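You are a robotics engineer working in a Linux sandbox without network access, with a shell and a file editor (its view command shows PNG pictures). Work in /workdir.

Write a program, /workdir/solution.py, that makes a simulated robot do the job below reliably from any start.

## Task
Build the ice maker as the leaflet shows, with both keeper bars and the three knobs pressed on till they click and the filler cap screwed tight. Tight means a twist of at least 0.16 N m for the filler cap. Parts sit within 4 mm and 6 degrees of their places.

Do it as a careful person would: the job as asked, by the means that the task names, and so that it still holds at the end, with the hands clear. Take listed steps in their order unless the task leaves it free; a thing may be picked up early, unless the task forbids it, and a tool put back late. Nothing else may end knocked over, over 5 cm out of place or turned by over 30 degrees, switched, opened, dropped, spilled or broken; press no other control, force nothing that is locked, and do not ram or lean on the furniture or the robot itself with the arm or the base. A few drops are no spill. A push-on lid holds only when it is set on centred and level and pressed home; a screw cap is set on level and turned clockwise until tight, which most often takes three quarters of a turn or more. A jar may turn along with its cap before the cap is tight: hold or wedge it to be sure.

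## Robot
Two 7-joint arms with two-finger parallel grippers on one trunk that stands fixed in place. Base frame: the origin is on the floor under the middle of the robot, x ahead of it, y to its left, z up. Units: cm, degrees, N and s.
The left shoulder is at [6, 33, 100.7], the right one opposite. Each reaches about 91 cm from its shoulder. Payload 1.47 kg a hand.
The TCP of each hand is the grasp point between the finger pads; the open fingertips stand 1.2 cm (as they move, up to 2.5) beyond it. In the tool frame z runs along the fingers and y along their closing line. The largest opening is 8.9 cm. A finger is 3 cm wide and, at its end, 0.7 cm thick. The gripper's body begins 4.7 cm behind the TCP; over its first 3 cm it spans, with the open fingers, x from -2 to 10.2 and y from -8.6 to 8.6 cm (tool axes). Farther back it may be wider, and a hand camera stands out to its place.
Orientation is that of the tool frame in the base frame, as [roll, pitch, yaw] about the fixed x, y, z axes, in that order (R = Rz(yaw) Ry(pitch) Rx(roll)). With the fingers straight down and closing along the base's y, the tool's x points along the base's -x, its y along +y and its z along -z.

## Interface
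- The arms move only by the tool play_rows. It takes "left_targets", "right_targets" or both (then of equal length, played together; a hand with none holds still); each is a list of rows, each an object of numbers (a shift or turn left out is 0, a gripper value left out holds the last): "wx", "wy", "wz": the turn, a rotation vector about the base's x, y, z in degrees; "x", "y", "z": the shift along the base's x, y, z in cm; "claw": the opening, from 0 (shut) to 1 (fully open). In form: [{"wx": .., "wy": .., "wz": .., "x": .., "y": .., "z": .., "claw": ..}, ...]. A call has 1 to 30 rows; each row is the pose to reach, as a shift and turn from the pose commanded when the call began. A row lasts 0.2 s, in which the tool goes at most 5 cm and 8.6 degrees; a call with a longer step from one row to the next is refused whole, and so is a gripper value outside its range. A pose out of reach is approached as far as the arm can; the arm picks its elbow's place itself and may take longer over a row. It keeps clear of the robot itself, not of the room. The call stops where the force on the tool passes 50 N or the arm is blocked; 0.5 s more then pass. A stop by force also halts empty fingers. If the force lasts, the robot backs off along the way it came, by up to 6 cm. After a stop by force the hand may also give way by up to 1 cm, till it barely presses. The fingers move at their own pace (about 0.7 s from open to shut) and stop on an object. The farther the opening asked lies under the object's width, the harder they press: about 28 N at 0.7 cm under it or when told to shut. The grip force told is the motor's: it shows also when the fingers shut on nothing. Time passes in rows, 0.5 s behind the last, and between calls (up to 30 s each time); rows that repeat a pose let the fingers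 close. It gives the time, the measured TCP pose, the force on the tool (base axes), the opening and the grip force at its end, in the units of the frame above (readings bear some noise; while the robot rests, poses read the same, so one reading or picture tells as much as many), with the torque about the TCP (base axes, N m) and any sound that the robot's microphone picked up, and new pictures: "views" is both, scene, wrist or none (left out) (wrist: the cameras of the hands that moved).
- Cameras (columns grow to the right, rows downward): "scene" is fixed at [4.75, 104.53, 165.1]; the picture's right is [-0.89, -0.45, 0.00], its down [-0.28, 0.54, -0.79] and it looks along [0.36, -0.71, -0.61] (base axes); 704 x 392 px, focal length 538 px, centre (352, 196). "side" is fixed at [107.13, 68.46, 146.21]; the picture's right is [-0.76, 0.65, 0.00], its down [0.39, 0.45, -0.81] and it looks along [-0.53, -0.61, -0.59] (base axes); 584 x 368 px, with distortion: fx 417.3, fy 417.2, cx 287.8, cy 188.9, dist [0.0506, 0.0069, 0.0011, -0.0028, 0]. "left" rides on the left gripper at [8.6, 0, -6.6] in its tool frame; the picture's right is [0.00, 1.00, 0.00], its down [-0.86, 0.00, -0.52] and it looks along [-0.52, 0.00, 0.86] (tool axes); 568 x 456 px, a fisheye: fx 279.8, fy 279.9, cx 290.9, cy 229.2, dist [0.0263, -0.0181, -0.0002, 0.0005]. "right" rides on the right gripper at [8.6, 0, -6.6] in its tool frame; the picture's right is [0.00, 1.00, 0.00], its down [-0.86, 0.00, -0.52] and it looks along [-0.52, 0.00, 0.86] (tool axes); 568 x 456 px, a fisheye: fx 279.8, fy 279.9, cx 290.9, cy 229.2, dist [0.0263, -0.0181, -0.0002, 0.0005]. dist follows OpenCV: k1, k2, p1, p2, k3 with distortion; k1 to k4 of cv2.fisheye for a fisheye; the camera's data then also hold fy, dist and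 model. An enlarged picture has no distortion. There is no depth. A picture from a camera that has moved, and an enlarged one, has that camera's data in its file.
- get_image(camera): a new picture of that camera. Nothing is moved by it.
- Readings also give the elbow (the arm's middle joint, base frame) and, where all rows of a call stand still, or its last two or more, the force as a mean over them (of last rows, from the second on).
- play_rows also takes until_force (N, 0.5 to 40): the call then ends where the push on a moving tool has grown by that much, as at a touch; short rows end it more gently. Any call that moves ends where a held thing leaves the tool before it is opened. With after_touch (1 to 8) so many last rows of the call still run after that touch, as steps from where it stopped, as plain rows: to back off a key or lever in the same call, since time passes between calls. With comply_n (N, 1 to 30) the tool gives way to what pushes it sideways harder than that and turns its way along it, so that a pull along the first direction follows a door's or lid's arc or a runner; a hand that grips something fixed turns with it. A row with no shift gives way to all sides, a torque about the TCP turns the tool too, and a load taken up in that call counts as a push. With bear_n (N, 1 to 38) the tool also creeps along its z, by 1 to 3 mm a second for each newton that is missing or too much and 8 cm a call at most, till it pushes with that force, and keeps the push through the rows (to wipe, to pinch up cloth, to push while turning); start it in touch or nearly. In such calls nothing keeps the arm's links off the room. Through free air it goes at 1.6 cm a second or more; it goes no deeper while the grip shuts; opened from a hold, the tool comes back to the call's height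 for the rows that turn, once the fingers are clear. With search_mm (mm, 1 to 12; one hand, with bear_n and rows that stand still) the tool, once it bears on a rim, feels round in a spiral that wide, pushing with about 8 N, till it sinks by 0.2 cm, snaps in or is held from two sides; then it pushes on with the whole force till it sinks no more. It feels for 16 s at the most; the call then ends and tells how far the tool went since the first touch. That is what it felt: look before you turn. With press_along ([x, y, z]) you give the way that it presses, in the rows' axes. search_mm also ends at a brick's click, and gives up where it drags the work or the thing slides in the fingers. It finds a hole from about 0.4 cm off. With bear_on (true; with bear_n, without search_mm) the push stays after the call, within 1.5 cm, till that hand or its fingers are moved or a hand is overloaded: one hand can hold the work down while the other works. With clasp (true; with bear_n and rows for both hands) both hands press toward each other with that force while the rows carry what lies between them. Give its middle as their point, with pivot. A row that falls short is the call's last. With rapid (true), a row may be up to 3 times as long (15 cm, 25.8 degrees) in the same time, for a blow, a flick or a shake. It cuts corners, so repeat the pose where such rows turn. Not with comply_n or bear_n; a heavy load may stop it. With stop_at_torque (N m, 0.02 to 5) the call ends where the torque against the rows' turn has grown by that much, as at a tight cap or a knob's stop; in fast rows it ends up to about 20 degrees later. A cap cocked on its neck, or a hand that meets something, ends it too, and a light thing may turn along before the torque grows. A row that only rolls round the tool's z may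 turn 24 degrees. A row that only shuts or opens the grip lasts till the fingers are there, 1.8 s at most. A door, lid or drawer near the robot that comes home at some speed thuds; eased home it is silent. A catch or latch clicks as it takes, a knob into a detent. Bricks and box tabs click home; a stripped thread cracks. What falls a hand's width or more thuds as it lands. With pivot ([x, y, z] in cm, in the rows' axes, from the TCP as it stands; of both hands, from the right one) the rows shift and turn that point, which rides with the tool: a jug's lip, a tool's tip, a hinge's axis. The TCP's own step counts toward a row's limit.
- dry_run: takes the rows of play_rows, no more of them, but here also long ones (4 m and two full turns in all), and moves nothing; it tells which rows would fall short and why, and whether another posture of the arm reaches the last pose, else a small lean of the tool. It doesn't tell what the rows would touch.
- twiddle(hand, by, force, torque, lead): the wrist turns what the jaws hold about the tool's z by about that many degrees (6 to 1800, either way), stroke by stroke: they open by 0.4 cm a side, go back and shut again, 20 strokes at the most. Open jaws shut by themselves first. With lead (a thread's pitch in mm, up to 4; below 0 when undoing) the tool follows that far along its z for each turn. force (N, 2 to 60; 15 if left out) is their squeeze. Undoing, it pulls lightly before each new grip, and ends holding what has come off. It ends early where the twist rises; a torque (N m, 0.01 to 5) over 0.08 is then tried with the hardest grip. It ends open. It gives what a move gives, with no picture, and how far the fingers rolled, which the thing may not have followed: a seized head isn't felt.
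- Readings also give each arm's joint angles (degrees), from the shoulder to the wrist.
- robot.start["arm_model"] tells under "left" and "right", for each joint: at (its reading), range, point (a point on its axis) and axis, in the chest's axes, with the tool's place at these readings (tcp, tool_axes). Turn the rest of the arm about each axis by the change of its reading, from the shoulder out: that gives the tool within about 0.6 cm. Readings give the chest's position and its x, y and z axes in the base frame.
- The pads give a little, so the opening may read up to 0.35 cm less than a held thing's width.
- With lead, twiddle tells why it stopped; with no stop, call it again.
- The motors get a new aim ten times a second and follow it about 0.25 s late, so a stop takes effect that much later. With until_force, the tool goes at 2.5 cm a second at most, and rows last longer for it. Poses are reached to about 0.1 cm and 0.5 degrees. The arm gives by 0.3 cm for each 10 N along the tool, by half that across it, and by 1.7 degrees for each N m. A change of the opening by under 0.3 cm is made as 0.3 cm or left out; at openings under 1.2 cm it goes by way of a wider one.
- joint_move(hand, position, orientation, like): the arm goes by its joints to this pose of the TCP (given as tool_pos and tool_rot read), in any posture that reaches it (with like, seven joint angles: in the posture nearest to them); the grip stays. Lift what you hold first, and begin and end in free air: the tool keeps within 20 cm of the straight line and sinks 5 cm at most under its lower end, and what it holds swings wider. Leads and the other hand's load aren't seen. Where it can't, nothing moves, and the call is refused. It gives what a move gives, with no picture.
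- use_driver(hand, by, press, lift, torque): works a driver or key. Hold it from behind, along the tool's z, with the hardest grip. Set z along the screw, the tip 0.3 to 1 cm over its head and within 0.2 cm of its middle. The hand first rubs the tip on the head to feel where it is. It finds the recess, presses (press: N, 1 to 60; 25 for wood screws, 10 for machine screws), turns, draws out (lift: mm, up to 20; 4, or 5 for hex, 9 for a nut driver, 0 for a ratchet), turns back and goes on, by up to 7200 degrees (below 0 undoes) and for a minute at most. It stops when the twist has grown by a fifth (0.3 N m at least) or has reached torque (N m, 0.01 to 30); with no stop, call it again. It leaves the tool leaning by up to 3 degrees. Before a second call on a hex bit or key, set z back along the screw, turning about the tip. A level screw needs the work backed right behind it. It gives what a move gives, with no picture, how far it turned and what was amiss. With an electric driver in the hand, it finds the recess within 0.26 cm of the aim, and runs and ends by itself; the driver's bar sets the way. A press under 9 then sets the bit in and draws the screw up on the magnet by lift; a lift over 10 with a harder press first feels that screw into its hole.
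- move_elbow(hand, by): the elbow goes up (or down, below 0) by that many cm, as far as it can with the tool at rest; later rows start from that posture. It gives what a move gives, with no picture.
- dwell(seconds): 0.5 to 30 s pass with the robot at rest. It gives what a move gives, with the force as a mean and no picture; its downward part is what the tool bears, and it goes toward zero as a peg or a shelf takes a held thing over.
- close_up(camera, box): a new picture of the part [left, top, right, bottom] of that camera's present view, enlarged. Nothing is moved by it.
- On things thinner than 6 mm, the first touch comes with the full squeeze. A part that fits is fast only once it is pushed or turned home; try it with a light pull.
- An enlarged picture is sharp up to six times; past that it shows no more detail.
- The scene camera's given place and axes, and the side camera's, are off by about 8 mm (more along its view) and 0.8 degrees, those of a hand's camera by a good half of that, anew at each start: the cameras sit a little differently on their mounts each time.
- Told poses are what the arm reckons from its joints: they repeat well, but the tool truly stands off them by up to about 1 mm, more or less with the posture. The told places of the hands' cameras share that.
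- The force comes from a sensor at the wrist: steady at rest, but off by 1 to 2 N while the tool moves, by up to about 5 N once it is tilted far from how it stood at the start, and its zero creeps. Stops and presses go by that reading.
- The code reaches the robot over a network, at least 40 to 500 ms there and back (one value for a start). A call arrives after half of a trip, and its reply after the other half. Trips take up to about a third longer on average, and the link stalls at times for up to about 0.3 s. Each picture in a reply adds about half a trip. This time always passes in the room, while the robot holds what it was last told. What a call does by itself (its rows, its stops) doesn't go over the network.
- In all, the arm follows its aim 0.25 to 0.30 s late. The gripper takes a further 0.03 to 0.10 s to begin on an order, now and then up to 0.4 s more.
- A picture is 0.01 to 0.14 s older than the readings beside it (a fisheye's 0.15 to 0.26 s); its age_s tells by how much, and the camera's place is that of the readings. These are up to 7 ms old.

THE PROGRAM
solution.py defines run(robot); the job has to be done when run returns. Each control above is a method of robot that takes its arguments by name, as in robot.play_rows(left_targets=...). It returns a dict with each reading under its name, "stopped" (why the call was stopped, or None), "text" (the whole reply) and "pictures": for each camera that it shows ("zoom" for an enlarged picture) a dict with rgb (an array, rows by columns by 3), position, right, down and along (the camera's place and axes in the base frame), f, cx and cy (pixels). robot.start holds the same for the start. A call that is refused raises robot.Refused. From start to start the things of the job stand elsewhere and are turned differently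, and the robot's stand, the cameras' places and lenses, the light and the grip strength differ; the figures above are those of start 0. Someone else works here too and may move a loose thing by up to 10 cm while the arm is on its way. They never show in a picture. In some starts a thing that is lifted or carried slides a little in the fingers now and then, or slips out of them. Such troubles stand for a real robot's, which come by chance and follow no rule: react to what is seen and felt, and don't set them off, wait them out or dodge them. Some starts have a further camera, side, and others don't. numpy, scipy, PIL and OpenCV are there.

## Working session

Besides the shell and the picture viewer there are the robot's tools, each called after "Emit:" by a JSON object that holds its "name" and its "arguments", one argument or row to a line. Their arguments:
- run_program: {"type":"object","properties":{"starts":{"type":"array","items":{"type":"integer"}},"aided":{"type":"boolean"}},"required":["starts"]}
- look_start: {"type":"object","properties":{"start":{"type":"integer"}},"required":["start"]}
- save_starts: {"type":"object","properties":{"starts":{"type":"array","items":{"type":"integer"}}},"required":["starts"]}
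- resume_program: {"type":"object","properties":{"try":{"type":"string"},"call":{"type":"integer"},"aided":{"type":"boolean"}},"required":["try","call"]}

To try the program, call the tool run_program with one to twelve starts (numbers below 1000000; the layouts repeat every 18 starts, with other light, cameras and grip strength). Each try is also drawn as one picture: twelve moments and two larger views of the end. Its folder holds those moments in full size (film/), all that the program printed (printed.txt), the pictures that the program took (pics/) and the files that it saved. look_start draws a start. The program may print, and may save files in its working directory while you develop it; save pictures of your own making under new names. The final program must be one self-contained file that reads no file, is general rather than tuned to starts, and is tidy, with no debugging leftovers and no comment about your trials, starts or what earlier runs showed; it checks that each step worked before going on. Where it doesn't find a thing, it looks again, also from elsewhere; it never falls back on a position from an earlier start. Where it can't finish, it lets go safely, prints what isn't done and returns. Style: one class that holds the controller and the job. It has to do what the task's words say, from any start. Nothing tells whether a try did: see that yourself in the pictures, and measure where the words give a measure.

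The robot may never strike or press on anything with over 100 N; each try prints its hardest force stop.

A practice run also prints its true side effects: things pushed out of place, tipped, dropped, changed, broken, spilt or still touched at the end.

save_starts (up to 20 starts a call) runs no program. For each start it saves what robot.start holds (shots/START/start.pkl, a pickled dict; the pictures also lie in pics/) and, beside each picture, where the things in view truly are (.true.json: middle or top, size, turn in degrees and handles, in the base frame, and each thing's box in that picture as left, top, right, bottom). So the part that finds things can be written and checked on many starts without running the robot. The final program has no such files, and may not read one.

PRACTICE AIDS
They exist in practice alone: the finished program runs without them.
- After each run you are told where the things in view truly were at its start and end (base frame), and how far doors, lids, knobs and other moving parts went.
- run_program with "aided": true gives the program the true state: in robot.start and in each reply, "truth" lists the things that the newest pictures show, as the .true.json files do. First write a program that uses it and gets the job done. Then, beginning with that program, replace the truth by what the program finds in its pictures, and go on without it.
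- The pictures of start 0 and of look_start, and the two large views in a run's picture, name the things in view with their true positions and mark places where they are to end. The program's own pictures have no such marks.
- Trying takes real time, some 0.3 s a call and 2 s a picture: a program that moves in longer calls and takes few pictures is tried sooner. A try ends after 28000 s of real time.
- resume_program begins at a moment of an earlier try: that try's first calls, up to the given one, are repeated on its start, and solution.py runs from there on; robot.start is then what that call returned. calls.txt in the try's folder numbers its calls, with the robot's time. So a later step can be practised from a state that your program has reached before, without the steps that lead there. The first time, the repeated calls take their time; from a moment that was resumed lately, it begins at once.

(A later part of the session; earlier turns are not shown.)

```bash
cd /workdir; cat runs/025_start105/printed.txt | tail -20; grep -n "bring knob" runs/025_start105/log.txt
```

```text
knob: it slipped out (emulated)
knob: it slipped out
knob: stopped in row 16 (right hand): the held thing left the tool; the commanded pose is now the measured one
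knob: it slipped out (emulated)
knob: the bore missed the shaft
knob: the bore missed the shaft
knob: stopped in row 25 (right hand): the held thing left the tool; the commanded pose is now the measured one
knob: the bore missed the shaft
knob: stopped in row 21 (right hand): the held thing left the tool; the commanded pose is now the measured one
Stopped: knob failed 6 times
Not done: knob, cover, strainer, filler cap, screwing the cap tight
real 2154 s, cpu 343 s, pictures 77, calls 527
431:> bring knob [6.6, -8.7, 8.3, 0]
464:> bring knob [6.6, -8.7, 8.3, 0]
526:> bring knob [6.6, -8.7, 8.3, 0]
577:> bring knob [0.0, -8.7, 8.3, 0]
619:> bring knob [0.0, -8.7, 8.3, 0]
708:> bring knob [0.0, -8.7, 8.3, 0]
783:> bring knob [0.0, -8.7, 8.3, 0]
823:> bring knob [0.0, -8.7, 8.3, 0]
```

```bash
cd /workdir; sed -n 575,900p runs/025_start105/log.txt | sed -e 's/ q\[[^]]*\] e\[[^]]*\]//' -e 's/T\[[^]]*\] //' | cut -c1-210 | grep -v "joint r" | head -170
```

```text
    truth#53 [('frame', [42.9, 12.1, 80.0], 1.0, 0), ('drawer', [42.9, 11.3, 76.7], 1.0, 0), ('tray', [49.4, 11.1, 82.3], 1.0, 90), ('tray', [42.9, 10.9, 82.3], 1.0, 90), ('tray', [36.3, 10.9, 82.3], 1.0, 90), 
    fit#53 asm at [42.85, 12.07, 73.99] [-0.0, -0.0, 0.7] moved [0.18, -0.01, 0.0] [-0.0, -0.0, 0.4] a0.96 n925 t0.94 kNone s1.23
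> bring knob [0.0, -8.7, 8.3, 0]
> examine knob [43.6, 3.3, 79.9, -180] [43.0, -0.2, 82.3, 1]
   c353 play_ r [42.7, 11.26, 97.97] [-179.5, -20.3, 90.1] F[-0.1, 0.2, 0.0] w8.88 t787  
   c355 play_ r [43.62, -0.01, 88.55] [179.8, -26.2, 90.2] F[0.2, 0.1, 0.2] w4.23 t790  
    truth#54 [('bar', [42.9, 5.8, 83.8], 1.0, 0), ('knob', [49.5, 3.5, 82.4], 1.0, 90)]
    REJECTED    fit#54 knob at [42.33, 3.84, 80.12] [-0.1, -0.1, 89.9] moved [-1.23, 0.54, 0.19] [-20.4, 20.5, -88.7] a0.87 n39 t0.36 kNone s0.77
    REJECTED    fit#54 knob at [43.86, 5.29, 79.7] [-3.6, 0.0, 0.4] moved [0.04, 1.25, -0.22] [-0.1, -5.7, -179.5] a0.97 n36 t0.75 kNone s1.01
    REJECTED    fit#54 knob at [43.86, 5.29, 79.7] [-3.6, 0.0, 0.4] moved [1.79, 1.5, -0.22] [-0.1, -5.7, -179.5] a0.97 n36 t0.75 kNone s1.01
    REJECTED    fit#54 knobUp at [42.94, 3.86, 79.16] [-3.9, -4.5, 0.4] moved [0.63, 0.31, -0.47] [-3.9, -4.5, 0.4] a0.76 n46 t0.28 k0.83 s0.56
    REJECTED    fit#54 knobDown at [42.08, 3.75, 79.24] [-2.9, -0.5, -0.1] moved [-0.24, 0.2, -0.4] [-2.9, -0.5, -0.1] a0.78 n49 t0.35 kNone s0.58
  spot#54 []
   c357 play_ l [48.55, 25.43, 98.06] [179.9, 19.9, 90.0] F[0.3, 0.0, 0.2] w3.95 t797  
   c358 joint l [41.97, 42.06, 104.01] [-179.9, -0.2, 0.1] F[0.4, -0.2, -0.7] w3.95 t800  
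   c359 play_ l [42.05, 41.92, 104.0] [-180.0, 0.3, -0.3] F[0.5, -0.4, -0.5] w3.95 t801  
   c360 play_ r [43.62, -0.02, 97.91] [179.7, -26.2, 90.2] F[0.6, 0.3, 0.5] w4.23 t802  
   c362 play_ r [37.7, 3.22, 96.86] [179.9, -19.9, 0.1] F[-0.4, -0.2, 0.3] w8.88 t807  
    truth#55 []
  spot#55 [('knob', [36.2, -12.4, 76.2], -88, 0.93)]
> examine knob [35.9, -12.8, 75.4, -87] [43.0, -0.2, 82.3, 1]
   c364 play_ r [37.71, 3.26, 97.94] [179.9, -19.8, 0.1] F[-0.2, -0.2, 0.1] w8.88 t822  
   c366 play_ r [32.53, -13.07, 83.98] [179.9, 0.4, 2.8] F[-0.7, 0.3, 0.7] w4.20 t825  
    truth#56 [('knob', [36.2, -12.5, 76.2], -87.0, 90), ('knob', [36.5, -18.1, 76.2], -87.0, 90)]
    fit#56 knob at [36.25, -12.51, 76.18] [-0.0, 0.0, -87.2] moved [0.34, 0.34, 0.8] [-0.0, 0.0, 0.1] a0.95 n114 t0.69 k1.0 s1.14
    fit#56 knob at [36.25, -12.51, 76.18] [-0.0, 0.0, -87.2] moved [0.59, 0.34, 0.8] [0.0, 0.0, 92.8] a0.95 n114 t0.69 k1.0 s1.13
    fit#56 knobUp at [35.81, -12.38, 75.16] [6.5, -4.2, 0.0] moved [0.15, -0.03, 0.07] [6.5, -4.2, 0.0] a0.79 n106 t0.69 k0.75 s0.88
    fit#56 knobDown at [35.72, -12.71, 74.96] [-5.0, -1.4, -0.0] moved [0.07, -0.36, -0.14] [-5.0, -1.4, -0.0] a0.80 n123 t0.68 kNone s0.91
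  spot#56 [('knob', [36.2, -12.5, 76.2], -87, 1.13)]
   c368 play_ r [35.85, -12.47, 82.71] [-180.0, 0.0, 2.8] F[-0.1, 0.0, 0.5] w4.20 t830  
   c369 play_ r [35.83, -12.6, 77.74] [-180.0, -0.1, 2.8] F[-0.3, 0.3, 0.4] w4.20 t833 {'until_force': 5} 
   c370 play_ r [35.82, -12.6, 77.74] [-180.0, -0.1, 2.8] F[-0.2, 0.3, 0.3] w2.72 t835  
   c371 play_ r [42.12, -3.19, 82.94] [-179.9, -0.1, 78.3] F[0.0, 0.0, 0.7] w0.00 t839  ['stopped in row 16 (right hand): the held thing left the tool; the commanded pose is now the measured one']
knob: stopped in row 16 (right hand): the held thing left the tool; the commanded pose is now the measured one
> recover 
   c372 play_ r [42.07, -3.16, 82.93] [180.0, -0.1, 78.4] F[-0.3, 0.1, 0.4] w1.48 t840  
> find_frame 
   c373 play_ r [42.06, -3.22, 98.0] [179.9, -0.2, 78.4] F[-0.2, 0.2, 0.4] w1.48 t842  
   c375 play_ r [37.07, 11.99, 96.83] [179.9, -19.7, -0.1] F[-0.4, -0.3, 0.0] w8.88 t846  
    truth#57 [('frame', [42.9, 12.1, 80.0], 1.0, 0), ('drawer', [42.9, 11.3, 76.7], 1.0, 0)]
> bring knob [0.0, -8.7, 8.3, 0]
   c377 play_ r [37.0, 12.05, 97.98] [179.9, -19.7, -0.1] F[0.2, 0.1, -0.1] w8.88 t850  
   c379 play_ r [36.32, -2.72, 96.84] [-179.9, -20.1, -0.1] F[0.2, 0.0, 0.3] w8.88 t853  
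    truth#58 [('knob', [44.7, 0.5, 75.4], 118.0, 90)]
  spot#58 [('knob', [44.8, 0.5, 75.4], 118, 1.09), ('knob', [36.2, -18.3, 75.9], -93, 0.96), ('knob', [44.1, 5.1, 79.1], -89, 0.84)]
> examine knob [44.8, 0.5, 75.4, 118] [43.0, -0.2, 82.3, 1]
  HEMMED knob [1.8, -11.6, 1.4] heading -107 lean 35
   c381 play_ r [36.31, -2.74, 97.98] [-179.8, -20.1, 0.0] F[-0.2, -0.5, 0.1] w8.88 t875  
   c383 play_ r [43.61, -3.59, 84.27] [179.6, -34.9, 73.2] F[0.3, 0.2, 0.0] w5.07 t880  
    truth#59 [('knob', [44.7, 0.5, 75.4], 118.0, 90)]
    fit#59 knob at [44.77, 0.51, 75.37] [0.0, 0.0, 118.6] moved [-0.07, 0.02, -0.06] [-0.0, 0.0, 0.5] a1.00 n80 t1.00 k1.0 s1.29
    fit#59 knob at [44.77, 0.51, 75.37] [0.0, 0.0, 118.7] moved [-0.07, 0.02, -0.06] [-0.0, 0.0, -91.3] a1.00 n80 t1.00 k1.0 s1.29
    fit#59 knobUp at [44.7, 0.52, 75.09] [0.0, -0.0, 0.0] moved [0.11, -0.22, -0.05] [0.0, -0.0, 0.0] a0.77 n48 t1.00 k0.75 s0.89
    fit#59 knobDown at [44.96, 0.49, 74.59] [0.3, -10.0, -0.0] moved [0.38, -0.25, -0.56] [0.3, -10.0, -0.0] a0.80 n101 t1.00 kNone s0.97
  spot#59 [('knob', [44.8, 0.5, 75.4], 119, 1.29)]
  HEMMED knob [1.8, -11.6, 1.4] heading -107 lean 35
   c385 play_ r [43.57, -3.38, 81.25] [-179.9, -34.7, 73.4] F[0.7, 0.0, 0.0] w5.07 t886  
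   c386 play_ r [44.44, -0.68, 77.21] [-179.6, -35.1, 73.7] F[0.8, -0.1, -0.1] w5.07 t889 {'until_force': 5} 
   c387 play_ r [44.43, -0.68, 77.21] [-179.6, -35.1, 73.7] F[0.7, 0.0, 0.1] w3.33 t890  
> tip_over
   c388 play_ r [43.65, -3.41, 81.31] [-179.6, -35.1, 73.7] F[0.2, 0.2, -0.3] w3.33 t893 {'until_force': 8} 
   c389 play_ r [58.4, -17.79, 83.22] [-179.8, -35.3, 15.1] F[-0.2, 0.0, -0.6] w3.33 t897  
   c390 play_ r [58.4, -17.81, 81.12] [-179.9, -35.1, 15.1] F[0.3, -0.1, -0.3] w3.33 t898  
   c391 play_ r [58.48, -17.79, 77.92] [-179.8, -35.1, 15.1] F[0.4, -0.3, -0.1] w3.33 t902 {'until_force': 3} ["stopped in row 13 (right hand): the force on the tool changed by as much as was asked; the command
   c392 play_ r [58.48, -17.8, 77.92] [-179.2, -35.1, 14.7] F[0.2, -0.2, -0.4] w5.21 t903  
   c393 play_ r [55.11, -18.78, 82.86] [-179.3, -35.1, 14.7] F[0.1, -0.4, -0.6] w5.21 t904  
   c394 play_ r [55.12, -18.71, 97.97] [-179.3, -35.1, 14.8] F[0.2, -0.8, 0.1] w5.21 t906  
   c396 play_ r [53.8, -17.42, 96.83] [-180.0, -20.0, 0.0] F[-0.2, 0.0, 0.3] w8.88 t909  
    truth#60 [('knob', [59.9, -17.2, 76.2], 57.0, 90)]
  spot#60 [('knob', [59.9, -17.1, 76.5], 57, 1.1), ('knob', [40.7, -28.3, 79.0], 116, 0.97)]
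> examine knob [59.9, -17.1, 76.4, 57] [43.0, -0.2, 82.3, 1]
   c398 play_ r [53.78, -17.45, 98.03] [-180.0, -20.0, 0.0] F[-0.2, -0.3, -0.3] w8.88 t924  
   c400 play_ r [57.77, -15.86, 84.96] [-179.8, 3.0, -32.6] F[-0.2, 0.1, 0.6] w4.23 t927  
    truth#61 [('knob', [59.9, -17.2, 76.2], 57.0, 90)]
    fit#61 knob at [59.88, -17.18, 76.18] [-0.0, -0.0, 56.6] moved [-0.01, -0.04, -0.25] [-1.5, -2.4, -0.9] a0.97 n116 t0.67 kNone s1.17
    fit#61 knob at [59.88, -17.18, 76.18] [-0.0, -0.0, 56.6] moved [0.24, -0.04, -0.25] [-0.1, 0.0, 176.6] a0.97 n116 t0.67 kNone s1.17
    fit#61 knobUp at [60.1, -17.33, 76.47] [-6.2, -14.2, -0.0] moved [-1.04, 0.81, 0.33] [-6.2, -14.2, -0.0] a0.76 n112 t0.68 k0.69 s0.86
    fit#61 knobDown at [59.72, -17.03, 75.9] [0.0, -0.0, -0.0] moved [0.08, 0.12, -0.25] [0.0, -0.0, -0.0] a0.72 n123 t0.67 kNone s0.78
  spot#61 [('knob', [59.9, -17.2, 76.2], 57, 1.17)]
   c402 play_ r [57.72, -15.82, 98.07] [-179.8, 2.9, -32.6] F[-0.2, 0.6, 0.2] w4.23 t933  
   c404 play_ r [62.72, -19.1, 84.7] [180.0, -0.1, 146.9] F[-0.4, 0.1, 0.2] w4.23 t939  
    truth#62 [('knob', [59.9, -17.2, 76.2], 57.0, 90)]
    fit#62 knob at [59.88, -17.17, 76.19] [-0.0, -0.0, 56.9] moved [-0.0, 0.01, 0.01] [0.0, 0.0, 0.3] a0.98 n114 t0.57 k1.0 s1.13
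    fit#62 knob at [59.88, -17.17, 76.19] [-0.0, -0.0, 56.9] moved [-0.25, 0.01, 0.01] [-0.0, -0.0, -3.1] a0.98 n114 t0.57 k1.0 s1.13
    fit#62 knobUp at [59.93, -17.28, 75.89] [-0.0, 0.0, -0.0] moved [-0.21, 0.16, -0.0] [-0.0, 0.0, -0.0] a0.74 n84 t0.57 k0.62 s0.74
    fit#62 knobDown at [60.04, -17.39, 75.89] [-0.0, -0.0, 0.0] moved [-0.09, 0.04, -0.01] [-0.0, -0.0, 0.0] a0.71 n104 t0.56 kNone s0.73
  spot#62 [('knob', [59.9, -17.2, 76.2], 57, 1.13)]
   c406 play_ r [62.71, -19.15, 98.03] [179.9, 0.0, 146.9] F[-0.4, 0.1, 0.0] w4.23 t945  
   c408 play_ r [57.68, -15.76, 84.69] [179.9, 0.0, -32.9] F[0.1, 0.2, 0.4] w4.23 t951  
    truth#63 [('knob', [59.9, -17.2, 76.2], 57.0, 90)]
    fit#63 knob at [59.88, -17.18, 76.18] [-0.0, -0.0, 56.5] moved [0.0, -0.01, -0.02] [-0.0, -0.0, -0.4] a0.99 n111 t0.68 kNone s1.19
    fit#63 knob at [59.88, -17.18, 76.18] [-0.0, -0.0, 56.5] moved [0.25, -0.26, -0.02] [0.0, -0.0, -168.5] a0.98 n111 t0.68 kNone s1.18
    fit#63 knobUp at [59.97, -17.2, 75.88] [0.0, -0.0, 0.0] moved [0.08, -0.03, -0.02] [0.0, -0.0, 0.0] a0.77 n106 t0.65 k0.62 s0.83
    fit#63 knobDown at [59.69, -17.05, 75.9] [0.0, 0.0, 0.0] moved [0.06, -0.13, -0.01] [0.0, 0.0, 0.0] a0.70 n123 t0.66 kNone s0.75
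  spot#63 [('knob', [59.9, -17.2, 76.2], 56, 1.18)]
   c410 play_ r [57.63, -15.75, 98.08] [180.0, -0.1, -32.9] F[-0.2, 0.4, 0.3] w4.23 t957  
   c412 play_ r [60.19, -17.36, 82.71] [-179.9, 0.0, 146.6] F[-0.3, 0.0, 0.7] w4.23 t964  
   c413 play_ r [60.28, -17.45, 77.78] [-179.9, 0.1, 146.6] F[-0.4, -0.1, 0.7] w4.23 t967 {'until_force': 5} 
   c414 play_ r [60.28, -17.44, 77.81] [180.0, 0.1, 146.2] F[-0.2, -0.2, 0.9] w2.77 t968  
   c415 play_ r [42.98, -0.71, 90.87] [179.9, -0.2, 90.6] F[-0.4, 0.2, 0.3] w2.77 t972  
> aim [0.0, -8.7, 8.3, 0]
   c416 play_ r [42.98, -0.71, 83.94] [-180.0, 0.1, 90.2] F[0.0, -0.2, 0.3] w2.77 t976 {'until_force': 6} 
    truth#64 [('bar', [42.9, 5.8, 83.8], 1.0, 0), ('knob', [49.5, 3.5, 82.4], 1.0, 90), ('knob', [43.0, -0.3, 82.3], 1.0, 90)]
    fit#64 knob at [42.97, -0.24, 82.3] [1.4, -0.0, 0.6] moved [-0.0, -0.0, -0.0] [1.4, 0.0, 0.1] a0.81 n68 t0.86 k0.62 s0.99
    fit#64 knob at [42.96, -0.23, 82.31] [-0.7, -0.0, 0.4] moved [-0.01, 0.01, 0.0] [-0.7, -0.0, -0.1] a0.82 n72 t0.86 k1.0 s1.01
    fit#64 knob at [42.96, -0.23, 82.31] [-0.7, -0.0, 0.4] moved [-0.01, 0.01, 0.0] [-0.7, -0.0, -0.1] a0.82 n72 t0.86 k1.0 s1.01
  HELD [0.48, -0.01, 1.64] [-127.0, -126.1, 1.7]
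    fit#64 asm at [42.85, 12.1, 73.99] [0.1, -0.0, 0.7] moved [-0.02, 0.04, 0.01] [0.1, -0.0, 0.1] a0.96 n178 t0.77 kNone s1.13
   c418 play_ r [43.0, 1.06, 83.95] [-179.9, 1.4, 90.1] F[-0.3, -0.3, 0.7] w2.77 t978  
  DROP at aim [0.02, -10.61, 8.32]
   c419 play_ r [42.97, 1.14, 83.97] [-179.9, 1.4, 90.1] F[-0.4, -0.2, 0.7] w4.68 t979  
   c420 play_ r [43.04, 1.09, 87.99] [-179.9, 1.4, 90.1] F[-0.4, 0.0, 0.2] w4.68 t981  
   c421 play_ r [43.02, 1.12, 88.02] [-179.9, 1.4, 90.1] F[-0.3, -0.1, 0.3] w0.00 t982  
knob: it slipped out (emulated)
> recover 
   c422 play_ r [43.02, 1.12, 88.01] [-179.9, 1.4, 90.1] F[-0.3, 0.1, 0.3] w1.48 t983  
   c423 play_ r [42.94, -0.71, 83.9] [-180.0, 0.3, 90.2] F[-0.2, 0.0, 0.4] w1.48 t985  
> find_frame 
   c424 play_ r [42.94, -0.72, 98.04] [179.9, 0.3, 90.2] F[0.0, 0.0, 0.2] w1.48 t987  
   c426 play_ r [37.04, 12.07, 96.87] [180.0, -19.8, 0.2] F[0.1, -0.2, 0.4] w8.88 t992  
    truth#65 [('frame', [42.9, 12.1, 80.0], 1.0, 0), ('drawer', [42.9, 11.4, 76.7], 1.0, 0)]
> bring knob [0.0, -8.7, 8.3, 0]
   c428 play_ r [37.01, 12.05, 98.03] [-179.9, -19.8, 0.2] F[0.1, -0.1, 0.0] w8.88 t995  
   c430 play_ r [37.15, 1.58, 96.89] [179.8, -20.0, 0.0] F[0.0, -0.4, -0.1] w8.88 t998  
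    truth#66 [('knob', [43.4, -3.4, 75.5], 11.0, 151)]
  spot#66 [('knobUp', [43.3, -3.2, 74.8], 0, 1.01)]
> examine knob [43.3, -3.2, 74.8, 0] [43.0, -0.2, 82.3, 1]
   c432 play_ r [37.19, 1.56, 97.98] [179.8, -20.0, 0.0] F[-0.2, -0.2, -0.1] w8.88 t1012  
   c434 play_ r [41.79, -1.69, 88.72] [168.2, 23.7, -34.7] F[-0.4, 0.6, 1.1] w4.73 t1015  
    truth#67 [('knob', [43.4, -3.4, 75.5], 11.0, 151)]
    fit#67 knobUp at [43.37, -3.4, 75.53] [-26.5, 13.9, 59.9] moved [0.12, -0.21, 0.71] [-18.7, -5.2, 2.3] a0.92 n118 t0.89 k0.81 s1.20
    fit#67 knob at [42.92, -3.18, 74.89] [0.1, 0.0, 43.5] moved [-0.08, 0.01, -0.22] [0.1, 0.1, -1.5] a0.76 n117 t0.88 kNone s0.96
    fit#67 knobUp at [43.38, -3.4, 75.54] [-28.5, -1.6, -0.0] moved [0.63, 0.04, 0.72] [-28.5, -1.6, -0.0] a0.92 n118 t0.89 k0.88 s1.18
    fit#67 knobDown at [43.72, -3.73, 75.09] [-0.0, -0.0, 0.0] moved [0.72, -0.54, 0.26] [-0.0, -0.0, 0.0] a0.77 n124 t0.62 kNone s0.86
  spot#67 [('knobUp', [43.4, -3.4, 75.5], 0, 1.18)]
   c436 play_ r [41.77, -1.61, 98.07] [168.3, 23.6, -34.7] F[-0.3, 0.3, 0.9] w4.73 t1020  
   c438 play_ r [43.2, -0.27, 84.57] [-179.0, -3.4, -88.7] F[0.0, 0.2, 0.7] w4.73 t1024  
    truth#68 [('knob', [43.4, -3.4, 75.5], 11.0, 151)]
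    fit#68 knobUp at [43.36, -3.42, 75.51] [-28.6, -1.8, 1.3] moved [-0.01, -0.01, -0.02] [-0.1, -0.5, 0.3] a0.96 n117 t0.90 k0.81 s1.27
    fit#68 knob at [43.39, -3.26, 75.38] [-0.0, -0.0, 1.3] moved [0.03, 0.39, -0.45] [-0.0, -0.0, -88.7] a0.79 n98 t0.90 kNone s0.99
    fit#68 knobUp at [43.33, -3.52, 75.69] [-3.3, 0.7, -0.0] moved [-0.04, -0.12, 0.15] [-3.3, 0.7, -0.0] a0.84 n106 t0.90 k0.81 s1.07
    fit#68 knobDown at [43.33, -3.83, 75.1] [0.0, -0.0, 0.0] moved [-0.04, 0.08, -0.44] [0.0, -0.0, 0.0] a0.76 n99 t0.70 kNone s0.87
  spot#68 [('knobUp', [43.3, -3.5, 75.7], 0, 1.07)]
   c440 play_ r [43.27, -2.98, 82.72] [-178.8, -3.8, -88.1] F[-0.1, 0.2, 0.6] w4.73 t1028  
   c441 play_ r [43.23, -3.29, 77.56] [-178.3, -3.8, -88.7] F[0.2, 0.3, 0.5] w4.73 t1031 {'until_force': 5} 
   c442 play_ r [43.23, -3.29, 77.6] [-178.4, -3.2, -88.6] F[-0.3, 0.6, 0.9] w2.80 t1033  
> tip_over
   c443 play_ r [43.09, -3.04, 82.62] [-178.4, -3.3, -88.6] F[-0.2, 0.1, 0.2] w2.80 t1036 {'until_force': 8} 
   c444 play_ r [40.55, -9.54, 82.66] [-179.2, -42.6, 1.5] F[0.2, -0.9, -0.5] w2.80 t1043  
   c445 play_ r [40.12, -12.4, 82.29] [-179.5, -54.4, 29.6] F[0.4, -0.4, -0.4] w2.80 t1046  
   c446 play_ r [40.13, -12.33, 80.49] [-179.7, -54.8, 29.8] F[0.8, -0.4, -0.5] w2.80 t1047  
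   c447 play_ r [40.11, -12.31, 77.56] [-179.5, -54.4, 29.6] F[0.7, -0.6, 0.4] w2.80 t1050 {'until_force': 3} ["stopped in row 12 (right hand): the force on the tool changed by as much as was asked; the command
   c448 play_ r [40.1, -12.31, 77.55] [-179.5, -54.4, 29.6] F[0.6, -0.7, -0.6] w4.68 t1052  
   c449 play_ r [35.95, -14.77, 81.03] [-179.5, -54.4, 29.6] F[0.7, -0.4, -0.6] w4.68 t1054  
   c450 play_ r [35.85, -14.78, 83.4] [-179.5, -54.5, 29.7] F[0.8, -0.7, -0.7] w4.68 t1055  ["right hand out of reach, approached as far as the arm can: row 1 (row 1: the arm would meet the robot's body; short 
   c452 play_ r [35.76, -11.41, 96.86] [-179.9, -19.7, -0.2] F[0.1, -0.1, 0.2] w8.88 t1060  
    truth#69 [('knob', [41.7, -12.4, 76.2], 118.0, 90)]
  spot#69 [('knob', [36.2, -18.2, 75.5], -89, 1.03), ('knob', [41.8, -12.5, 76.1], -61, 0.84)]
> examine knob [41.8, -12.5, 76.2, 118] [43.0, -0.2, 82.3, 1]
   c454 play_ r [35.74, -11.46, 97.9] [-180.0, -19.7, -0.2] F[-0.1, -0.2, 0.3] w8.88 t1089  
   c456 play_ r [39.39, -13.69, 84.65] [179.9, 0.0, 28.4] F[0.0, 0.1, 0.7] w4.23 t1093  
    truth#70 [('knob', [41.7, -12.4, 76.2], 118.0, 90)]
    fit#70 knob at [41.74, -12.42, 76.17] [-0.0, -0.0, 118.0] moved [-0.05, 0.05, -0.0] [0.0, -0.0, -0.4] a0.95 n111 t0.63 kNone s1.11
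    fit#70 knob at [41.74, -12.42, 76.17] [-0.0, -0.0, 118.0] moved [0.45, 0.05, 0.0] [0.0, -0.0, -92.0] a0.95 n111 t0.63 kNone s1.11
    fit#70 knobUp at [41.92, -12.35, 76.35] [2.5, -14.5, -0.6] moved [0.39, 0.13, 0.47] [2.5, -14.5, -0.6] a0.76 n112 t0.63 k0.5 s0.83
    fit#70 knobDown at [41.52, -12.48, 75.87] [6.5, -8.2, 0.0] moved [0.23, -0.0, -0.03] [6.5, -8.2, 0.0] a0.71 n123 t0.60 kNone s0.76
  spot#70 [('knob', [41.7, -12.4, 76.2], 118, 1.11)]
   c458 play_ r [42.14, -12.28, 82.73] [-179.5, 0.2, 27.8] F[-0.1, -0.1, 0.5] w4.23 t1099  
   c459 play_ r [42.06, -12.23, 77.8] [179.8, -0.2, 28.3] F[-0.3, 0.0, 0.4] w4.23 t1102 {'until_force': 5} 
   c460 play_ r [42.06, -12.24, 77.83] [179.8, -0.2, 28.3] F[0.0, -0.5, 1.1] w2.72 t1104  
```

```bash
cd /workdir; sed -n 575,1000p runs/025_start105/log.txt | sed -e 's/ q\[[^]]*\] e\[[^]]*\]//' -e 's/T\[[^]]*\] //' | cut -c1-230 | grep -v "joint r" | tail -n +171; cat dbg.py
```

```text
   c461 play_ r [43.01, -0.56, 90.91] [179.8, -0.2, -89.2] F[0.0, -0.2, 0.5] w2.72 t1110  
> aim [0.0, -8.7, 8.3, 0]
   c462 play_ r [43.0, -0.62, 83.98] [179.8, -0.2, -89.2] F[-0.1, -0.3, 0.6] w2.72 t1114 {'until_force': 6} 
    truth#71 [('bar', [42.9, 5.8, 83.8], 1.0, 0), ('knob', [49.5, 3.5, 82.4], 1.0, 90), ('knob', [43.0, -0.2, 82.3], 0.0, 90)]
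    fit#71 knob at [43.0, -0.27, 82.32] [-0.7, 0.0, 0.4] moved [0.01, -0.02, -0.01] [-0.7, -0.0, -0.1] a0.93 n80 t0.87 kNone s1.13
    fit#71 knob at [43.0, -0.28, 82.32] [-0.8, -0.0, 0.4] moved [0.01, -0.03, -0.0] [-0.8, -0.0, -0.1] a0.93 n80 t0.86 kNone s1.13
    fit#71 knob at [43.0, -0.28, 82.32] [-0.8, -0.0, 0.4] moved [0.01, -0.03, -0.0] [-0.8, -0.0, -0.1] a0.93 n80 t0.86 kNone s1.13
  HELD [-0.36, -0.01, 1.66] [127.5, -126.7, -0.8]
    fit#71 asm at [42.24, 12.04, 74.02] [-0.0, -0.0, 0.5] moved [-0.62, -0.03, 0.03] [-0.0, -0.0, -0.1] a0.75 n127 t1.00 kNone s0.98
   c464 joint l [42.12, 23.84, 97.98] [180.0, 20.2, 90.7] F[0.6, 0.6, -0.6] w3.95 t1117  
   c465 play_ l [42.15, 23.86, 83.25] [-180.0, 19.6, 90.4] F[0.8, 0.5, -0.5] w3.95 t1119  
   c466 play_ l [42.14, 21.34, 83.15] [179.9, 20.1, 90.4] F[0.7, 0.6, -0.4] w3.95 t1121 {'until_force': 3} 
   c467 play_ r [42.34, 0.81, 83.96] [179.7, 0.3, -88.8] F[-0.2, 0.4, 0.4] w2.72 t1122  
   c468 play_ r [42.35, 0.79, 83.97] [179.6, 0.8, -89.3] F[0.2, 0.1, 0.6] w2.72 t1124  
   c469 play_ r [42.34, 0.71, 83.96] [-179.8, 0.4, -88.8] F[-0.2, 0.3, 0.3] w2.72 t1125  
   c470 play_ r [42.42, 1.69, 83.92] [179.6, 0.3, -89.1] F[-0.4, -0.2, 0.4] w2.72 t1127 {'until_force': 7} ["stopped in row 7 (right hand): the force on the tool changed by as much as was asked; the commanded pose now lies on the 
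   c471 play_ r [42.27, 2.04, 84.03] [179.2, 0.2, -89.8] F[-0.2, -9.2, 0.1] w2.72 t1144 {'bear_n': 12, 'search_mm': 3} ['the right tool went since the first touch: [-0.07, 0.22, 0.07]']
   c472 play_ l [42.04, 24.96, 83.16] [179.7, 20.2, 90.3] F[0.7, 0.3, -0.3] w3.95 t1146  
knob: the bore missed the shaft
> recover 
   c473 play_ r [43.0, -0.68, 84.05] [178.5, -0.2, -89.2] F[0.1, -0.2, 0.5] w2.72 t1147  
> bring knob [0.0, -8.7, 8.3, 0]
> aim [0.0, -8.7, 8.3, 0]
   c474 play_ r [42.49, -0.67, 83.92] [-179.8, 0.2, -89.2] F[0.4, 0.5, 0.6] w2.72 t1148 {'until_force': 6} 
    truth#72 [('bar', [43.1, 7.0, 83.8], 1.0, 0), ('knob', [42.5, -0.3, 82.3], 0.0, 91)]
    fit#72 knob at [42.51, -0.32, 82.26] [-0.5, -0.4, 0.3] moved [0.01, -0.01, 0.0] [-0.2, -0.0, -0.2] a0.92 n79 t0.95 kNone s1.15
    fit#72 knob at [42.51, -0.32, 82.26] [-0.5, -0.4, 0.3] moved [0.01, -0.01, 0.0] [-0.2, -0.0, -0.2] a0.94 n79 t0.95 kNone s1.16
    fit#72 knob at [42.5, -0.31, 82.26] [-0.6, -0.4, 0.3] moved [0.0, -0.01, -0.0] [-0.3, -0.0, -0.1] a0.95 n80 t0.95 kNone s1.18
  HELD [-0.35, -0.01, 1.66] [127.6, -126.4, -1.0]
    fit#72 asm at [42.34, 13.46, 73.9] [0.2, -0.0, 0.4] moved [0.1, 1.42, -0.09] [0.2, -0.0, -0.1] a0.72 n92 t1.00 kNone s0.87
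   c476 play_ r [42.35, 0.8, 84.01] [179.9, 1.2, -88.6] F[-0.2, 0.2, 0.6] w2.72 t1151 {'until_force': 6} 
    truth#73 [('bar', [43.1, 7.0, 83.8], 1.0, 0), ('knob', [42.3, 1.2, 82.4], 0.0, 92)]
    fit#73 knob at [42.35, 1.18, 82.36] [0.6, -0.1, 0.8] moved [-0.0, 0.0, 0.0] [0.2, 0.0, -0.0] a0.90 n80 t0.82 kNone s1.11
    fit#73 knob at [42.35, 1.18, 82.36] [0.6, -0.1, 0.8] moved [-0.0, -0.0, 0.01] [0.2, 0.0, -0.0] a0.90 n80 t0.82 kNone s1.11
    fit#73 knob at [42.35, 1.18, 82.36] [0.7, -0.1, 0.8] moved [-0.0, -0.0, 0.0] [0.2, 0.0, -0.1] a0.90 n80 t0.82 kNone s1.11
  HELD [-0.35, -0.01, 1.66] [127.7, -126.5, -0.8]
    fit#73 asm at [42.14, 13.45, 73.96] [0.2, -0.0, 1.2] moved [-0.2, -0.01, -0.02] [0.2, -0.0, 0.7] a0.66 n154 t1.00 kNone s0.90
   c478 play_ l [41.93, 25.3, 83.27] [-179.7, 20.3, 91.0] F[0.6, 0.5, -0.5] w3.95 t1153  
   c479 play_ l [41.93, 22.72, 83.18] [179.9, 19.7, 91.4] F[0.4, 0.4, -0.6] w3.95 t1155 {'until_force': 3} 
   c480 play_ r [42.33, 2.18, 83.88] [179.5, 0.4, -88.2] F[0.2, -0.1, 0.4] w2.72 t1156  
   c481 play_ r [42.36, 2.18, 84.03] [-180.0, 0.6, -88.7] F[-0.1, -0.1, 0.4] w2.72 t1157  
   c482 play_ r [42.38, 2.21, 83.93] [179.5, 0.4, -87.9] F[-0.3, 0.1, 0.5] w2.72 t1158  
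   c483 play_ r [42.35, 3.12, 83.92] [-180.0, 0.4, -88.0] F[0.1, 0.1, 0.1] w2.72 t1160 {'until_force': 7} ["stopped in row 6 (right hand): the force on the tool changed by as much as was asked; the commanded pose now lies on the r
   c484 play_ r [42.24, 3.39, 84.03] [179.7, 0.2, -88.8] F[0.6, -8.4, 0.1] w2.72 t1178 {'bear_n': 12, 'search_mm': 3} ['the right tool went since the first touch: [-0.23, 0.17, 0.1]']
   c485 play_ l [41.86, 26.45, 83.17] [-179.7, 20.1, 91.4] F[0.9, 0.2, -0.7] w3.95 t1179  
knob: the bore missed the shaft
> recover 
   c486 play_ r [42.36, 0.83, 83.95] [179.0, 1.1, -88.7] F[-0.3, -0.1, 0.1] w2.72 t1181  
> put_back
   c487 play_ r [42.04, -11.85, 83.07] [-179.9, 0.6, 24.6] F[0.2, 0.2, 0.3] w0.00 t1186  ['stopped in row 25 (right hand): the held thing left the tool; the commanded pose is now the measured one']
knob: stopped in row 25 (right hand): the held thing left the tool; the commanded pose is now the measured one
> recover 
   c488 play_ r [42.04, -11.85, 83.08] [-179.9, 0.6, 24.5] F[0.1, 0.3, 0.2] w1.48 t1188  
> find_frame 
   c489 play_ l [41.79, 26.47, 98.1] [-179.8, 20.0, 91.4] F[0.5, 0.7, -0.4] w3.95 t1189  
   c490 joint l [41.95, 41.94, 103.98] [179.7, 0.0, -0.1] F[0.7, 0.6, -0.5] w3.95 t1192  
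   c491 play_ l [42.05, 42.07, 104.06] [-179.8, 0.1, 0.0] F[0.7, 0.4, -0.6] w3.95 t1193  
   c492 play_ r [42.01, -11.81, 98.01] [180.0, 0.4, 24.5] F[-0.1, 0.7, 0.2] w1.48 t1195  
   c494 play_ r [36.28, 13.38, 96.85] [-179.9, -19.9, 0.0] F[-0.2, 0.2, 0.1] w8.88 t1198  
    truth#74 [('frame', [42.9, 14.6, 80.0], 1.0, 0), ('drawer', [43.0, 13.8, 76.7], 1.0, 0)]
> bring knob [0.0, -8.7, 8.3, 0]
   c496 play_ r [36.32, 13.41, 98.0] [-179.9, -20.0, 0.0] F[0.1, -0.1, -0.5] w8.88 t1202  
   c498 play_ r [35.84, -12.01, 96.86] [179.9, -19.9, 0.1] F[0.1, -0.2, 0.3] w8.88 t1205  
    truth#75 [('knob', [41.8, -11.8, 76.2], 92.0, 90)]
  spot#75 [('knob', [36.2, -18.2, 75.5], -89, 1.07), ('knob', [41.8, -11.8, 76.4], -87, 0.93), ('knobDown', [37.3, -23.3, 78.1], -1, 0.59)]
> examine knob [41.8, -11.8, 76.4, -87] [43.1, 2.3, 82.3, 1]
   c500 play_ r [35.87, -12.05, 98.04] [179.9, -19.9, 0.0] F[-0.1, -0.5, -0.4] w8.88 t1225  
   c502 play_ r [38.35, -12.0, 84.93] [-180.0, 0.0, 2.6] F[0.2, 0.4, 0.1] w4.17 t1229  
    truth#76 [('knob', [41.8, -11.8, 76.2], 92.0, 90)]
    fit#76 knob at [41.8, -11.8, 76.18] [-0.0, -0.0, 93.0] moved [-0.0, -0.02, -0.24] [0.3, 0.0, -179.6] a0.91 n101 t0.67 kNone s1.06
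    fit#76 knob at [41.8, -11.8, 76.18] [-0.0, -0.0, 92.9] moved [0.25, 0.23, -0.24] [0.0, -0.0, -87.1] a0.93 n101 t0.67 kNone s1.08
    fit#76 knobUp at [42.12, -11.77, 76.52] [-2.4, -17.1, -0.0] moved [0.31, 0.0, 0.4] [-2.4, -17.1, -0.0] a0.81 n112 t0.62 k0.62 s0.88
    fit#76 knobDown at [41.96, -11.76, 76.52] [1.9, -13.8, 0.0] moved [0.4, 0.02, 0.39] [1.9, -13.8, 0.0] a0.75 n122 t0.63 kNone s0.81
  spot#76 [('knob', [41.8, -11.8, 76.2], 93, 1.08)]
   c504 play_ r [42.21, -11.74, 82.75] [-180.0, 0.1, 2.6] F[0.3, 0.5, 0.6] w4.17 t1234  
   c505 play_ r [42.22, -11.8, 77.72] [-180.0, 0.0, 3.1] F[0.1, -0.1, 0.5] w4.17 t1237 {'until_force': 5} 
   c506 play_ r [42.21, -11.82, 77.7] [-180.0, 0.0, 3.0] F[0.1, -0.2, 0.7] w2.77 t1238  
   c507 play_ r [43.05, 1.91, 90.84] [180.0, 0.0, -88.4] F[0.0, 0.1, 0.1] w2.77 t1244  
> aim [0.0, -8.7, 8.3, 0]
   c508 play_ r [43.09, 1.81, 83.82] [-179.9, 0.0, -88.9] F[0.1, 0.4, 0.4] w2.77 t1248 {'until_force': 6} 
    truth#77 [('bar', [43.0, 8.3, 83.8], 1.0, 0), ('knob', [49.7, 6.1, 82.4], 1.0, 90), ('knob', [43.1, 2.2, 82.4], 1.0, 90)]
    fit#77 knob at [43.1, 2.18, 82.33] [-0.2, -0.1, 1.2] moved [-0.03, -0.04, 0.03] [-0.2, -0.0, 0.2] a0.90 n80 t0.89 kNone s1.12
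    fit#77 knob at [43.1, 2.16, 82.35] [-0.2, -0.1, 1.2] moved [-0.02, -0.06, 0.05] [-0.2, -0.0, 0.2] a0.89 n80 t0.89 kNone s1.11
    fit#77 knob at [43.1, 2.16, 82.35] [-0.2, -0.1, 1.3] moved [-0.02, -0.06, 0.05] [-0.2, -0.0, 0.3] a0.89 n80 t0.89 kNone s1.11
  HELD [-0.37, -0.02, 1.49] [127.0, -127.3, -0.3]
    fit#77 asm at [42.38, 14.53, 74.0] [0.0, -0.0, 1.1] moved [-0.48, -0.04, 0.01] [0.0, -0.0, -0.0] a0.76 n133 t1.00 kNone s1.00
   c510 joint l [42.14, 26.3, 97.92] [-179.9, 20.1, 91.4] F[0.7, 0.9, -0.5] w3.95 t1251  
   c511 play_ l [42.18, 26.37, 83.26] [180.0, 19.9, 90.9] F[0.6, 0.4, -0.5] w3.95 t1253  
   c512 play_ l [42.16, 23.85, 83.16] [180.0, 19.8, 91.0] F[0.7, 0.5, -0.5] w3.95 t1255 {'until_force': 3} 
   c513 play_ r [42.54, 3.27, 83.85] [180.0, 0.5, -89.4] F[0.1, 0.2, 0.1] w2.77 t1256  
   c514 play_ r [42.68, 3.33, 83.74] [-179.9, 0.0, -88.9] F[0.2, 0.2, 0.0] w2.77 t1257  
   c515 play_ r [42.57, 3.18, 83.84] [179.5, 0.4, -88.9] F[-0.2, 0.7, 0.1] w2.77 t1258  
   c516 play_ r [42.58, 4.18, 83.84] [-180.0, 0.1, -89.3] F[0.0, -0.1, 0.0] w2.77 t1261 {'until_force': 7} ["stopped in row 8 (right hand): the force on the tool changed by as much as was asked; the commanded pose now lies on the 
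   c517 play_ r [42.41, 4.57, 84.0] [178.9, -0.4, -89.5] F[0.1, -7.8, -0.3] w2.77 t1278 {'bear_n': 12, 'search_mm': 3} ['the right tool went since the first touch: [-0.21, 0.21, 0.15]']
   c518 play_ l [42.05, 27.45, 83.16] [-179.8, 20.3, 91.0] F[1.0, 0.3, -0.3] w3.95 t1279  
knob: the bore missed the shaft
> recover 
   c519 play_ r [43.1, 1.81, 83.89] [-179.4, 0.1, -88.9] F[0.3, -0.1, 0.4] w2.77 t1281  
> put_back
   c520 play_ r [42.25, -11.14, 82.85] [-179.8, 0.3, -1.7] F[-0.3, 0.0, 0.1] w0.00 t1286  ['stopped in row 21 (right hand): the held thing left the tool; the commanded pose is now the measured one']
knob: stopped in row 21 (right hand): the held thing left the tool; the commanded pose is now the measured one
Stopped: knob failed 6 times
> recover 
   c521 play_ r [42.25, -11.15, 82.84] [-179.8, 0.3, -1.7] F[-0.3, -0.1, 0.2] w1.48 t1287  
   c522 play_ r [42.21, -11.15, 97.95] [-179.8, 0.2, -1.7] F[0.4, -0.1, 0.6] w1.48 t1289  
   c524 play_ r [41.95, -29.92, 104.0] [180.0, -0.1, 0.1] F[0.3, 0.2, 0.5] w1.48 t1292  
   c525 play_ l [42.04, 27.39, 98.03] [-179.9, 20.3, 91.0] F[0.6, 0.7, -0.6] w3.95 t1293  
   c526 joint l [42.03, 42.01, 104.02] [179.9, 0.1, -0.1] F[0.5, 0.2, -0.5] w3.95 t1296  
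   c527 play_ l [42.04, 42.0, 104.0] [179.9, 0.1, 0.0] F[0.7, 0.2, -0.5] w3.95 t1297  
Not done: knob, cover, strainer, filler cap, screwing the cap tight
real 2154 s, cpu 343 s, pictures 77, calls 527


# ======================= DEV ONLY =======================
import pickle, time, functools
LOG=[];PICS=[];CNT=[0]
import builtins
_LF=[]
def print(*a,**k):
    if not _LF: _LF.append(open('log.txt','w'))
    builtins.print(*a,**k,file=_LF[0]);_LF[0].flush()
    if a and isinstance(a[0],str) and a[0][:1] not in (' ','>') or a and str(a[0]).startswith('real'): builtins.print(*[str(x)[:160] for x in a],**k)
NAMES={id(p.shape):p.name for p in (FRAME,DRAWER,TRAY,BAR,KNOB,COVER,STRAINER,CAP)}
NAMES.update({id(p.shape):p.name+n for p,n in zip(FALLEN,'Up Down 73 141 Side Over SideA SideB Side'.split())})
def _r(a,n=2): return np.round(np.array(a,float),n).tolist()
def _overlay(view,items):
    im=view.image.clip(0,255).astype(np.uint8).copy()
    for sh,m,others in items:
        i=visible_edges(view,sh,m,others)
        if not len(i): continue
        P,T=outline(sh.edges[i],m,view.camera[:3,3]);sl=max(1.1,.04/pixel_size(view,m));n,d,w=nearest_edges(view,P,T,round(2*sl))
        for p,dd,ww in zip(project(view,P),d,w): cv2.circle(im,(int(p[0]*16),int(p[1]*16)),10,(0,255,0) if abs(dd)<sl and ww>.08 else (255,0,0),-1,cv2.LINE_8,4)
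    return im[...,::-1]
_fit=fit
def fit(view,shape,guess,spread,others=(),axes=None):
    f=_fit(view,shape,guess,spread,others,axes);name=NAMES.get(id(shape),'asm')
    if f:
        if not hasattr(view,'best'): view.best={}
        k=(name,tuple((f.pose[:2,3]//4).tolist())) if view.wide else name
        if k not in view.best or f.score>view.best[k][0].score: view.best[k]=(f,shape,others)
        if not view.wide and not QUIET[0]: _pf(name,f,guess,view)
    elif not view.wide and not QUIET[0]: print('    fit',name,'None')
    return f
QUIET=[0]
def _pf(name,f,guess,view):
    print('    fit#%d %s at %s %s moved %s %s a%.2f n%d t%.2f k%s s%.2f'%(view.n,name,_r(f.pose[:3,3]),_r(turn_of(f.pose),1),_r(f.pose[:3,3]-guess[:3,3]),_r(turn_of(f.pose@inv(guess)),1),f.agreement,f.count,f.tint,None if f.key is None else round(f.key,2),f.score))
_mv=make_view
def make_view(picture,tool,mount,opening):
    v=_mv(picture,tool,mount,opening);CNT[0]+=1;v.n=CNT[0];v.wide=False;v.pic=picture;v.mount=mount;PICS.append(v);return v
class Proxy:
    def __init__(s,robot): s.r=robot;s.start=robot.start;s.Refused=robot.Refused;s.truth=None;s.n=0
    def __getattr__(s,name):
        def call(**kw):
            s.n+=1
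            drop=name=='play_rows' and DROP[0] is not None
            if drop:
                key=[k for k in kw if k.endswith('targets')][0];rows=kw[key];k=2+int(DROP[0]*(len(rows)-2));rows=rows[:k+2];rows[min(k,len(rows)-1)]=dict(rows[min(k,len(rows)-1)],claw=DROP[1]);kw[key]=rows;DROP[0]=None
            try: r=getattr(s.r,name)(**kw)
            except s.Refused as e:
                print('  REFUSED',name,str(e)[:300]);raise
            if drop:
                print('  DROP at row',k,r['text'].count('thud'));r=s.r.play_rows(**{key:[{'claw':0}]});r['stopped']='the held thing left the tool (emulated)'
            if name=='close_up': s.truth=r.get('truth');return r
            h=kw.get('hand') or ('right' if 'right_targets' in kw else 'left')
            extra=[l[:150] for l in r['text'].split('\n') if not l.startswith(('left_','right_','chest','t:')) and 'joints allow' not in l and 'stops so far' not in l]
            opt={k:v for k,v in kw.items() if k in('until_force','bear_n','search_mm','stop_at_torque')}
            print('   c%d %s %s %s %s F%s T%s w%.2f q%s e%s t%.0f %s %s'%(s.n,name[:5],h[0],_r(r[h+'_tool_pos']),_r(r[h+'_tool_rot'],1),_r(r[h+'_contact_force'],1),r[h+'_torque'],r[h+'_gripper_width'],[int(a) for a in r[h+'_joint angles']],[int(a) for a in r[h+'_elbow'][1:]],r['t'],opt or '',extra or '') if True else '')
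            return r
        return call
J=IceMakerJob
def wrap(name,after=None,quiet=False):
    f=getattr(J,name)
    @functools.wraps(f)
    def g(self,*a,**k):
        if not quiet: print('>',name,*[x.name if hasattr(x,'name') else _r(x[:3,3],1)+[round(yaw_of(x))] if isinstance(x,np.ndarray) and x.shape==(4,4) else '' for x in a])
        r=f(self,*a,**k)
        if after: after(self,r,*a)
        return r
    setattr(J,name,g)
for n in 'lift_frame_to bring aim examine find_frame put_back check_seat push_drawer_home recover screw_cap tip_over'.split(): wrap(n)
def _ov(self,v,*a): v.wide=True
wrap('overview',_ov,True)
def _lk(self,v,*a):
    v.left_at=self.left_at
    v.truth=self.robot.truth;v.hand=a[0];v.frame=self.frame;v.held=self.held and (self.held.part.name,self.held.pose.copy());v.built=[(p.name,s) for p,s in self.built]
    if v.truth and TRUTH: print('    truth#%d'%v.n,[(t['name'].split()[-1],t['centre'],t['yaw'],t['tilt']) for t in v.truth if 'centre' in t and norm(vec(*t['centre'])-np.mean(a[1],axis=0))<7 and 'board' not in t['name']])
wrap('look',_lk,True)
wrap('spot',lambda s,r,v,p,*c: print('  spot#%d'%v.n,[(NAMES[id(t.part.shape)],_r(t.pose[:3,3],1),round(yaw_of(t.pose)),round(float(t.score),2)) for t in r]),True)
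wrap('calibrate',lambda s,r,h,a: print('  CAL',h,_r((inv(CAMERA_MOUNT)@s.mounts[h])[:3,3],3),_r(turn_of(inv(CAMERA_MOUNT)@s.mounts[h]),3),'frame',_r(s.frame[:3,3],3),round(yaw_of(s.frame),2)))
def _sv(s,r): print('  edge',s.edge,'wood',s.wood,'frame',_r(s.frame[:3,3]),yaw_of(s.frame));cv2.imwrite('map.png',(s.bare*160+s.seen*80).astype(np.uint8).T[::-1,::-1])
wrap('survey',_sv)
wrap('plan_pick',lambda s,r,p,*a: r and r[0] is not p and print('  HEMMED',p.name,_r((inv(s.frame)@r[1])[:3,3],1),'heading %.0f lean %.0f'%(heading_of(inv(s.frame)@r[1]@r[2]),angle_between(r[2][:3,2],-Z))),True)
wrap('faces_right',lambda s,r,v: print('  faces_right',r),True)
wrap('lower',lambda s,r,*a: print('  LOWER rest %.2f'%r,'rel',_r((inv(s.frame)@s.held_pose())[:3,3])),True)
wrap('press_home',lambda s,r,*a: print('  PRESS',r),True)
wrap('measure_held',lambda s,r,v: print('  HELD',_r(s.held.pose[:3,3]),_r(turn_of(s.held.pose),1)),True)
_me=J.measure
def _measure(self,view,part,guess):
    QUIET[0]=1;r=_me(self,view,part,guess);QUIET[0]=0;name=NAMES[id(part.shape)]
    if not view.wide:
        if r: _pf(name,r,guess,view)
        elif name in getattr(view,'best',{}) and self.left_at is None: print('    REJECTED',end='');_pf(name,view.best[name][0],guess,view)
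    return r
J.measure=_measure
_ls=least_squares
def least_squares(*a,**k):
    r=_ls(*a,**k);print('  cal cost %.1f'%r.cost);return r
TRUTH=True
DROP=[None,0];TUMBLE=False;KNOB_OFF=0
P_DROP={'strainer':.6,'filler cap':.6};P_AIM={'knob':.7};LATE=.55
_carry=J.carry
def carry(self,*a):
    import zlib
    if not hasattr(self,'rng'): self.rng=np.random.default_rng(zlib.crc32(self.robot.start['pictures']['scene']['rgb'].tobytes()));self.drops={};self.tumbled=set()
    p=self.held.part;k=(p.name,len(self.built));up=p is UPRIGHT[p.name]
    if TUMBLE and up and not p.is_long and k not in self.tumbled:
        self.tumbled.add(k);place=self.vacant[self.rng.integers(len(self.vacant))]
        az=np.degrees(np.arctan2(place[1]+33,place[0]-6))
        g=downward(place+7*Z,180+az+self.rng.uniform(-30,30),70)@self.held.pose
        _carry(self,g);self.move_held(shifted(g,(place[2]+3.5-g[2,3])*Z));self.set_opening('right',p.width+2);self.move('right',shifted(self.tool('right'),5*Z));self.set_opening('right',0);print('  TUMBLED')
        raise RuntimeError('tumbled')
    if p is not FRAME and up and self.drops.get(k,0)<(2 if p.is_long else 1) and self.rng.random()<P_DROP.get(p.name,0):
        self.drops[k]=self.drops.get(k,0)+1;DROP[:]=self.rng.uniform(LATE,1),min(1,(p.width+2)/FULL_OPENING)
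    return _carry(self,*a)
J.carry=carry
_aim=J.aim;AIMED=set()
def aim(self,seat):
    p=self.held.part;k=(p.name,len(self.built));drop=k not in AIMED and p is not DRAWER and self.rng.random()<P_AIM.get(p.name,0);AIMED.add(k)
    if drop and self.rng.random()<.3: self.move_held(between(self.held_pose(),self.aim_pose(seat),self.rng.random()))
    else:
        _aim(self,seat)
        if drop: self.move_held(between(self.held_pose(),self.frame@seat@(pose(-1.8*Y) if p is KNOB else pose(2.2*Z)),self.rng.random()))
    if drop:
        print('  DROP at aim',_r((inv(self.frame)@self.held_pose())[:3,3]));self.set_opening(p.hand,p.width+2);self.move(p.hand,shifted(self.tool(p.hand),4*Z));self.set_opening(p.hand,0);self.held.pose=self.held.pose@pose(-4*Z)
        raise RuntimeError('it slipped out (emulated)')
    if p is KNOB and KNOB_OFF:
        o=self.rng.normal(size=3)*KNOB_OFF*vec(1,0,1);print('  KNOB_OFF',_r(o));self.held.pose=self.held.pose@pose(o)
J.aim=aim
_grasp=J.grasp;FLIPPED=set()
def grasp(self,part,lying,grip):
    if TUMBLE and (part is FALLEN[2] or part is FALLEN[4]) and part.name not in FLIPPED:
        FLIPPED.add(part.name);print('  FLIPPING')
        part,lying,grip=self.plan_grip(part,lying@pose(turn=Z*180),None)
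    return _grasp(self,part,lying,grip)
J.grasp=grasp
def run(robot):
    t=time.time();job=J(Proxy(robot))
    try: job.run()
    finally:
        for v in PICS:
            cv2.imwrite('f%03d.jpg'%v.n,_overlay(v,[(sh,f.pose,o) for f,sh,o in getattr(v,'best',{}).values() if not v.wide or f.agreement>.5]),[1,92])
        pickle.dump([dict(n=v.n,pic=dict(v.pic,rgb=cv2.imencode('.png',v.pic['rgb'])[1]),tool=v.tool,mount=v.mount,opening=v.opening,truth=v.truth,hand=v.hand,frame=v.frame,held=v.held,built=v.built,left_at=v.left_at,wide=v.wide,best={k:f.pose for k,(f,_,_) in getattr(v,'best',{}).items()}) for v in PICS],open('views.pkl','wb'))
        print('real %.0f s, cpu %.0f s, pictures %d, calls %d'%(time.time()-t,time.process_time(),CNT[0],job.robot.n))
```

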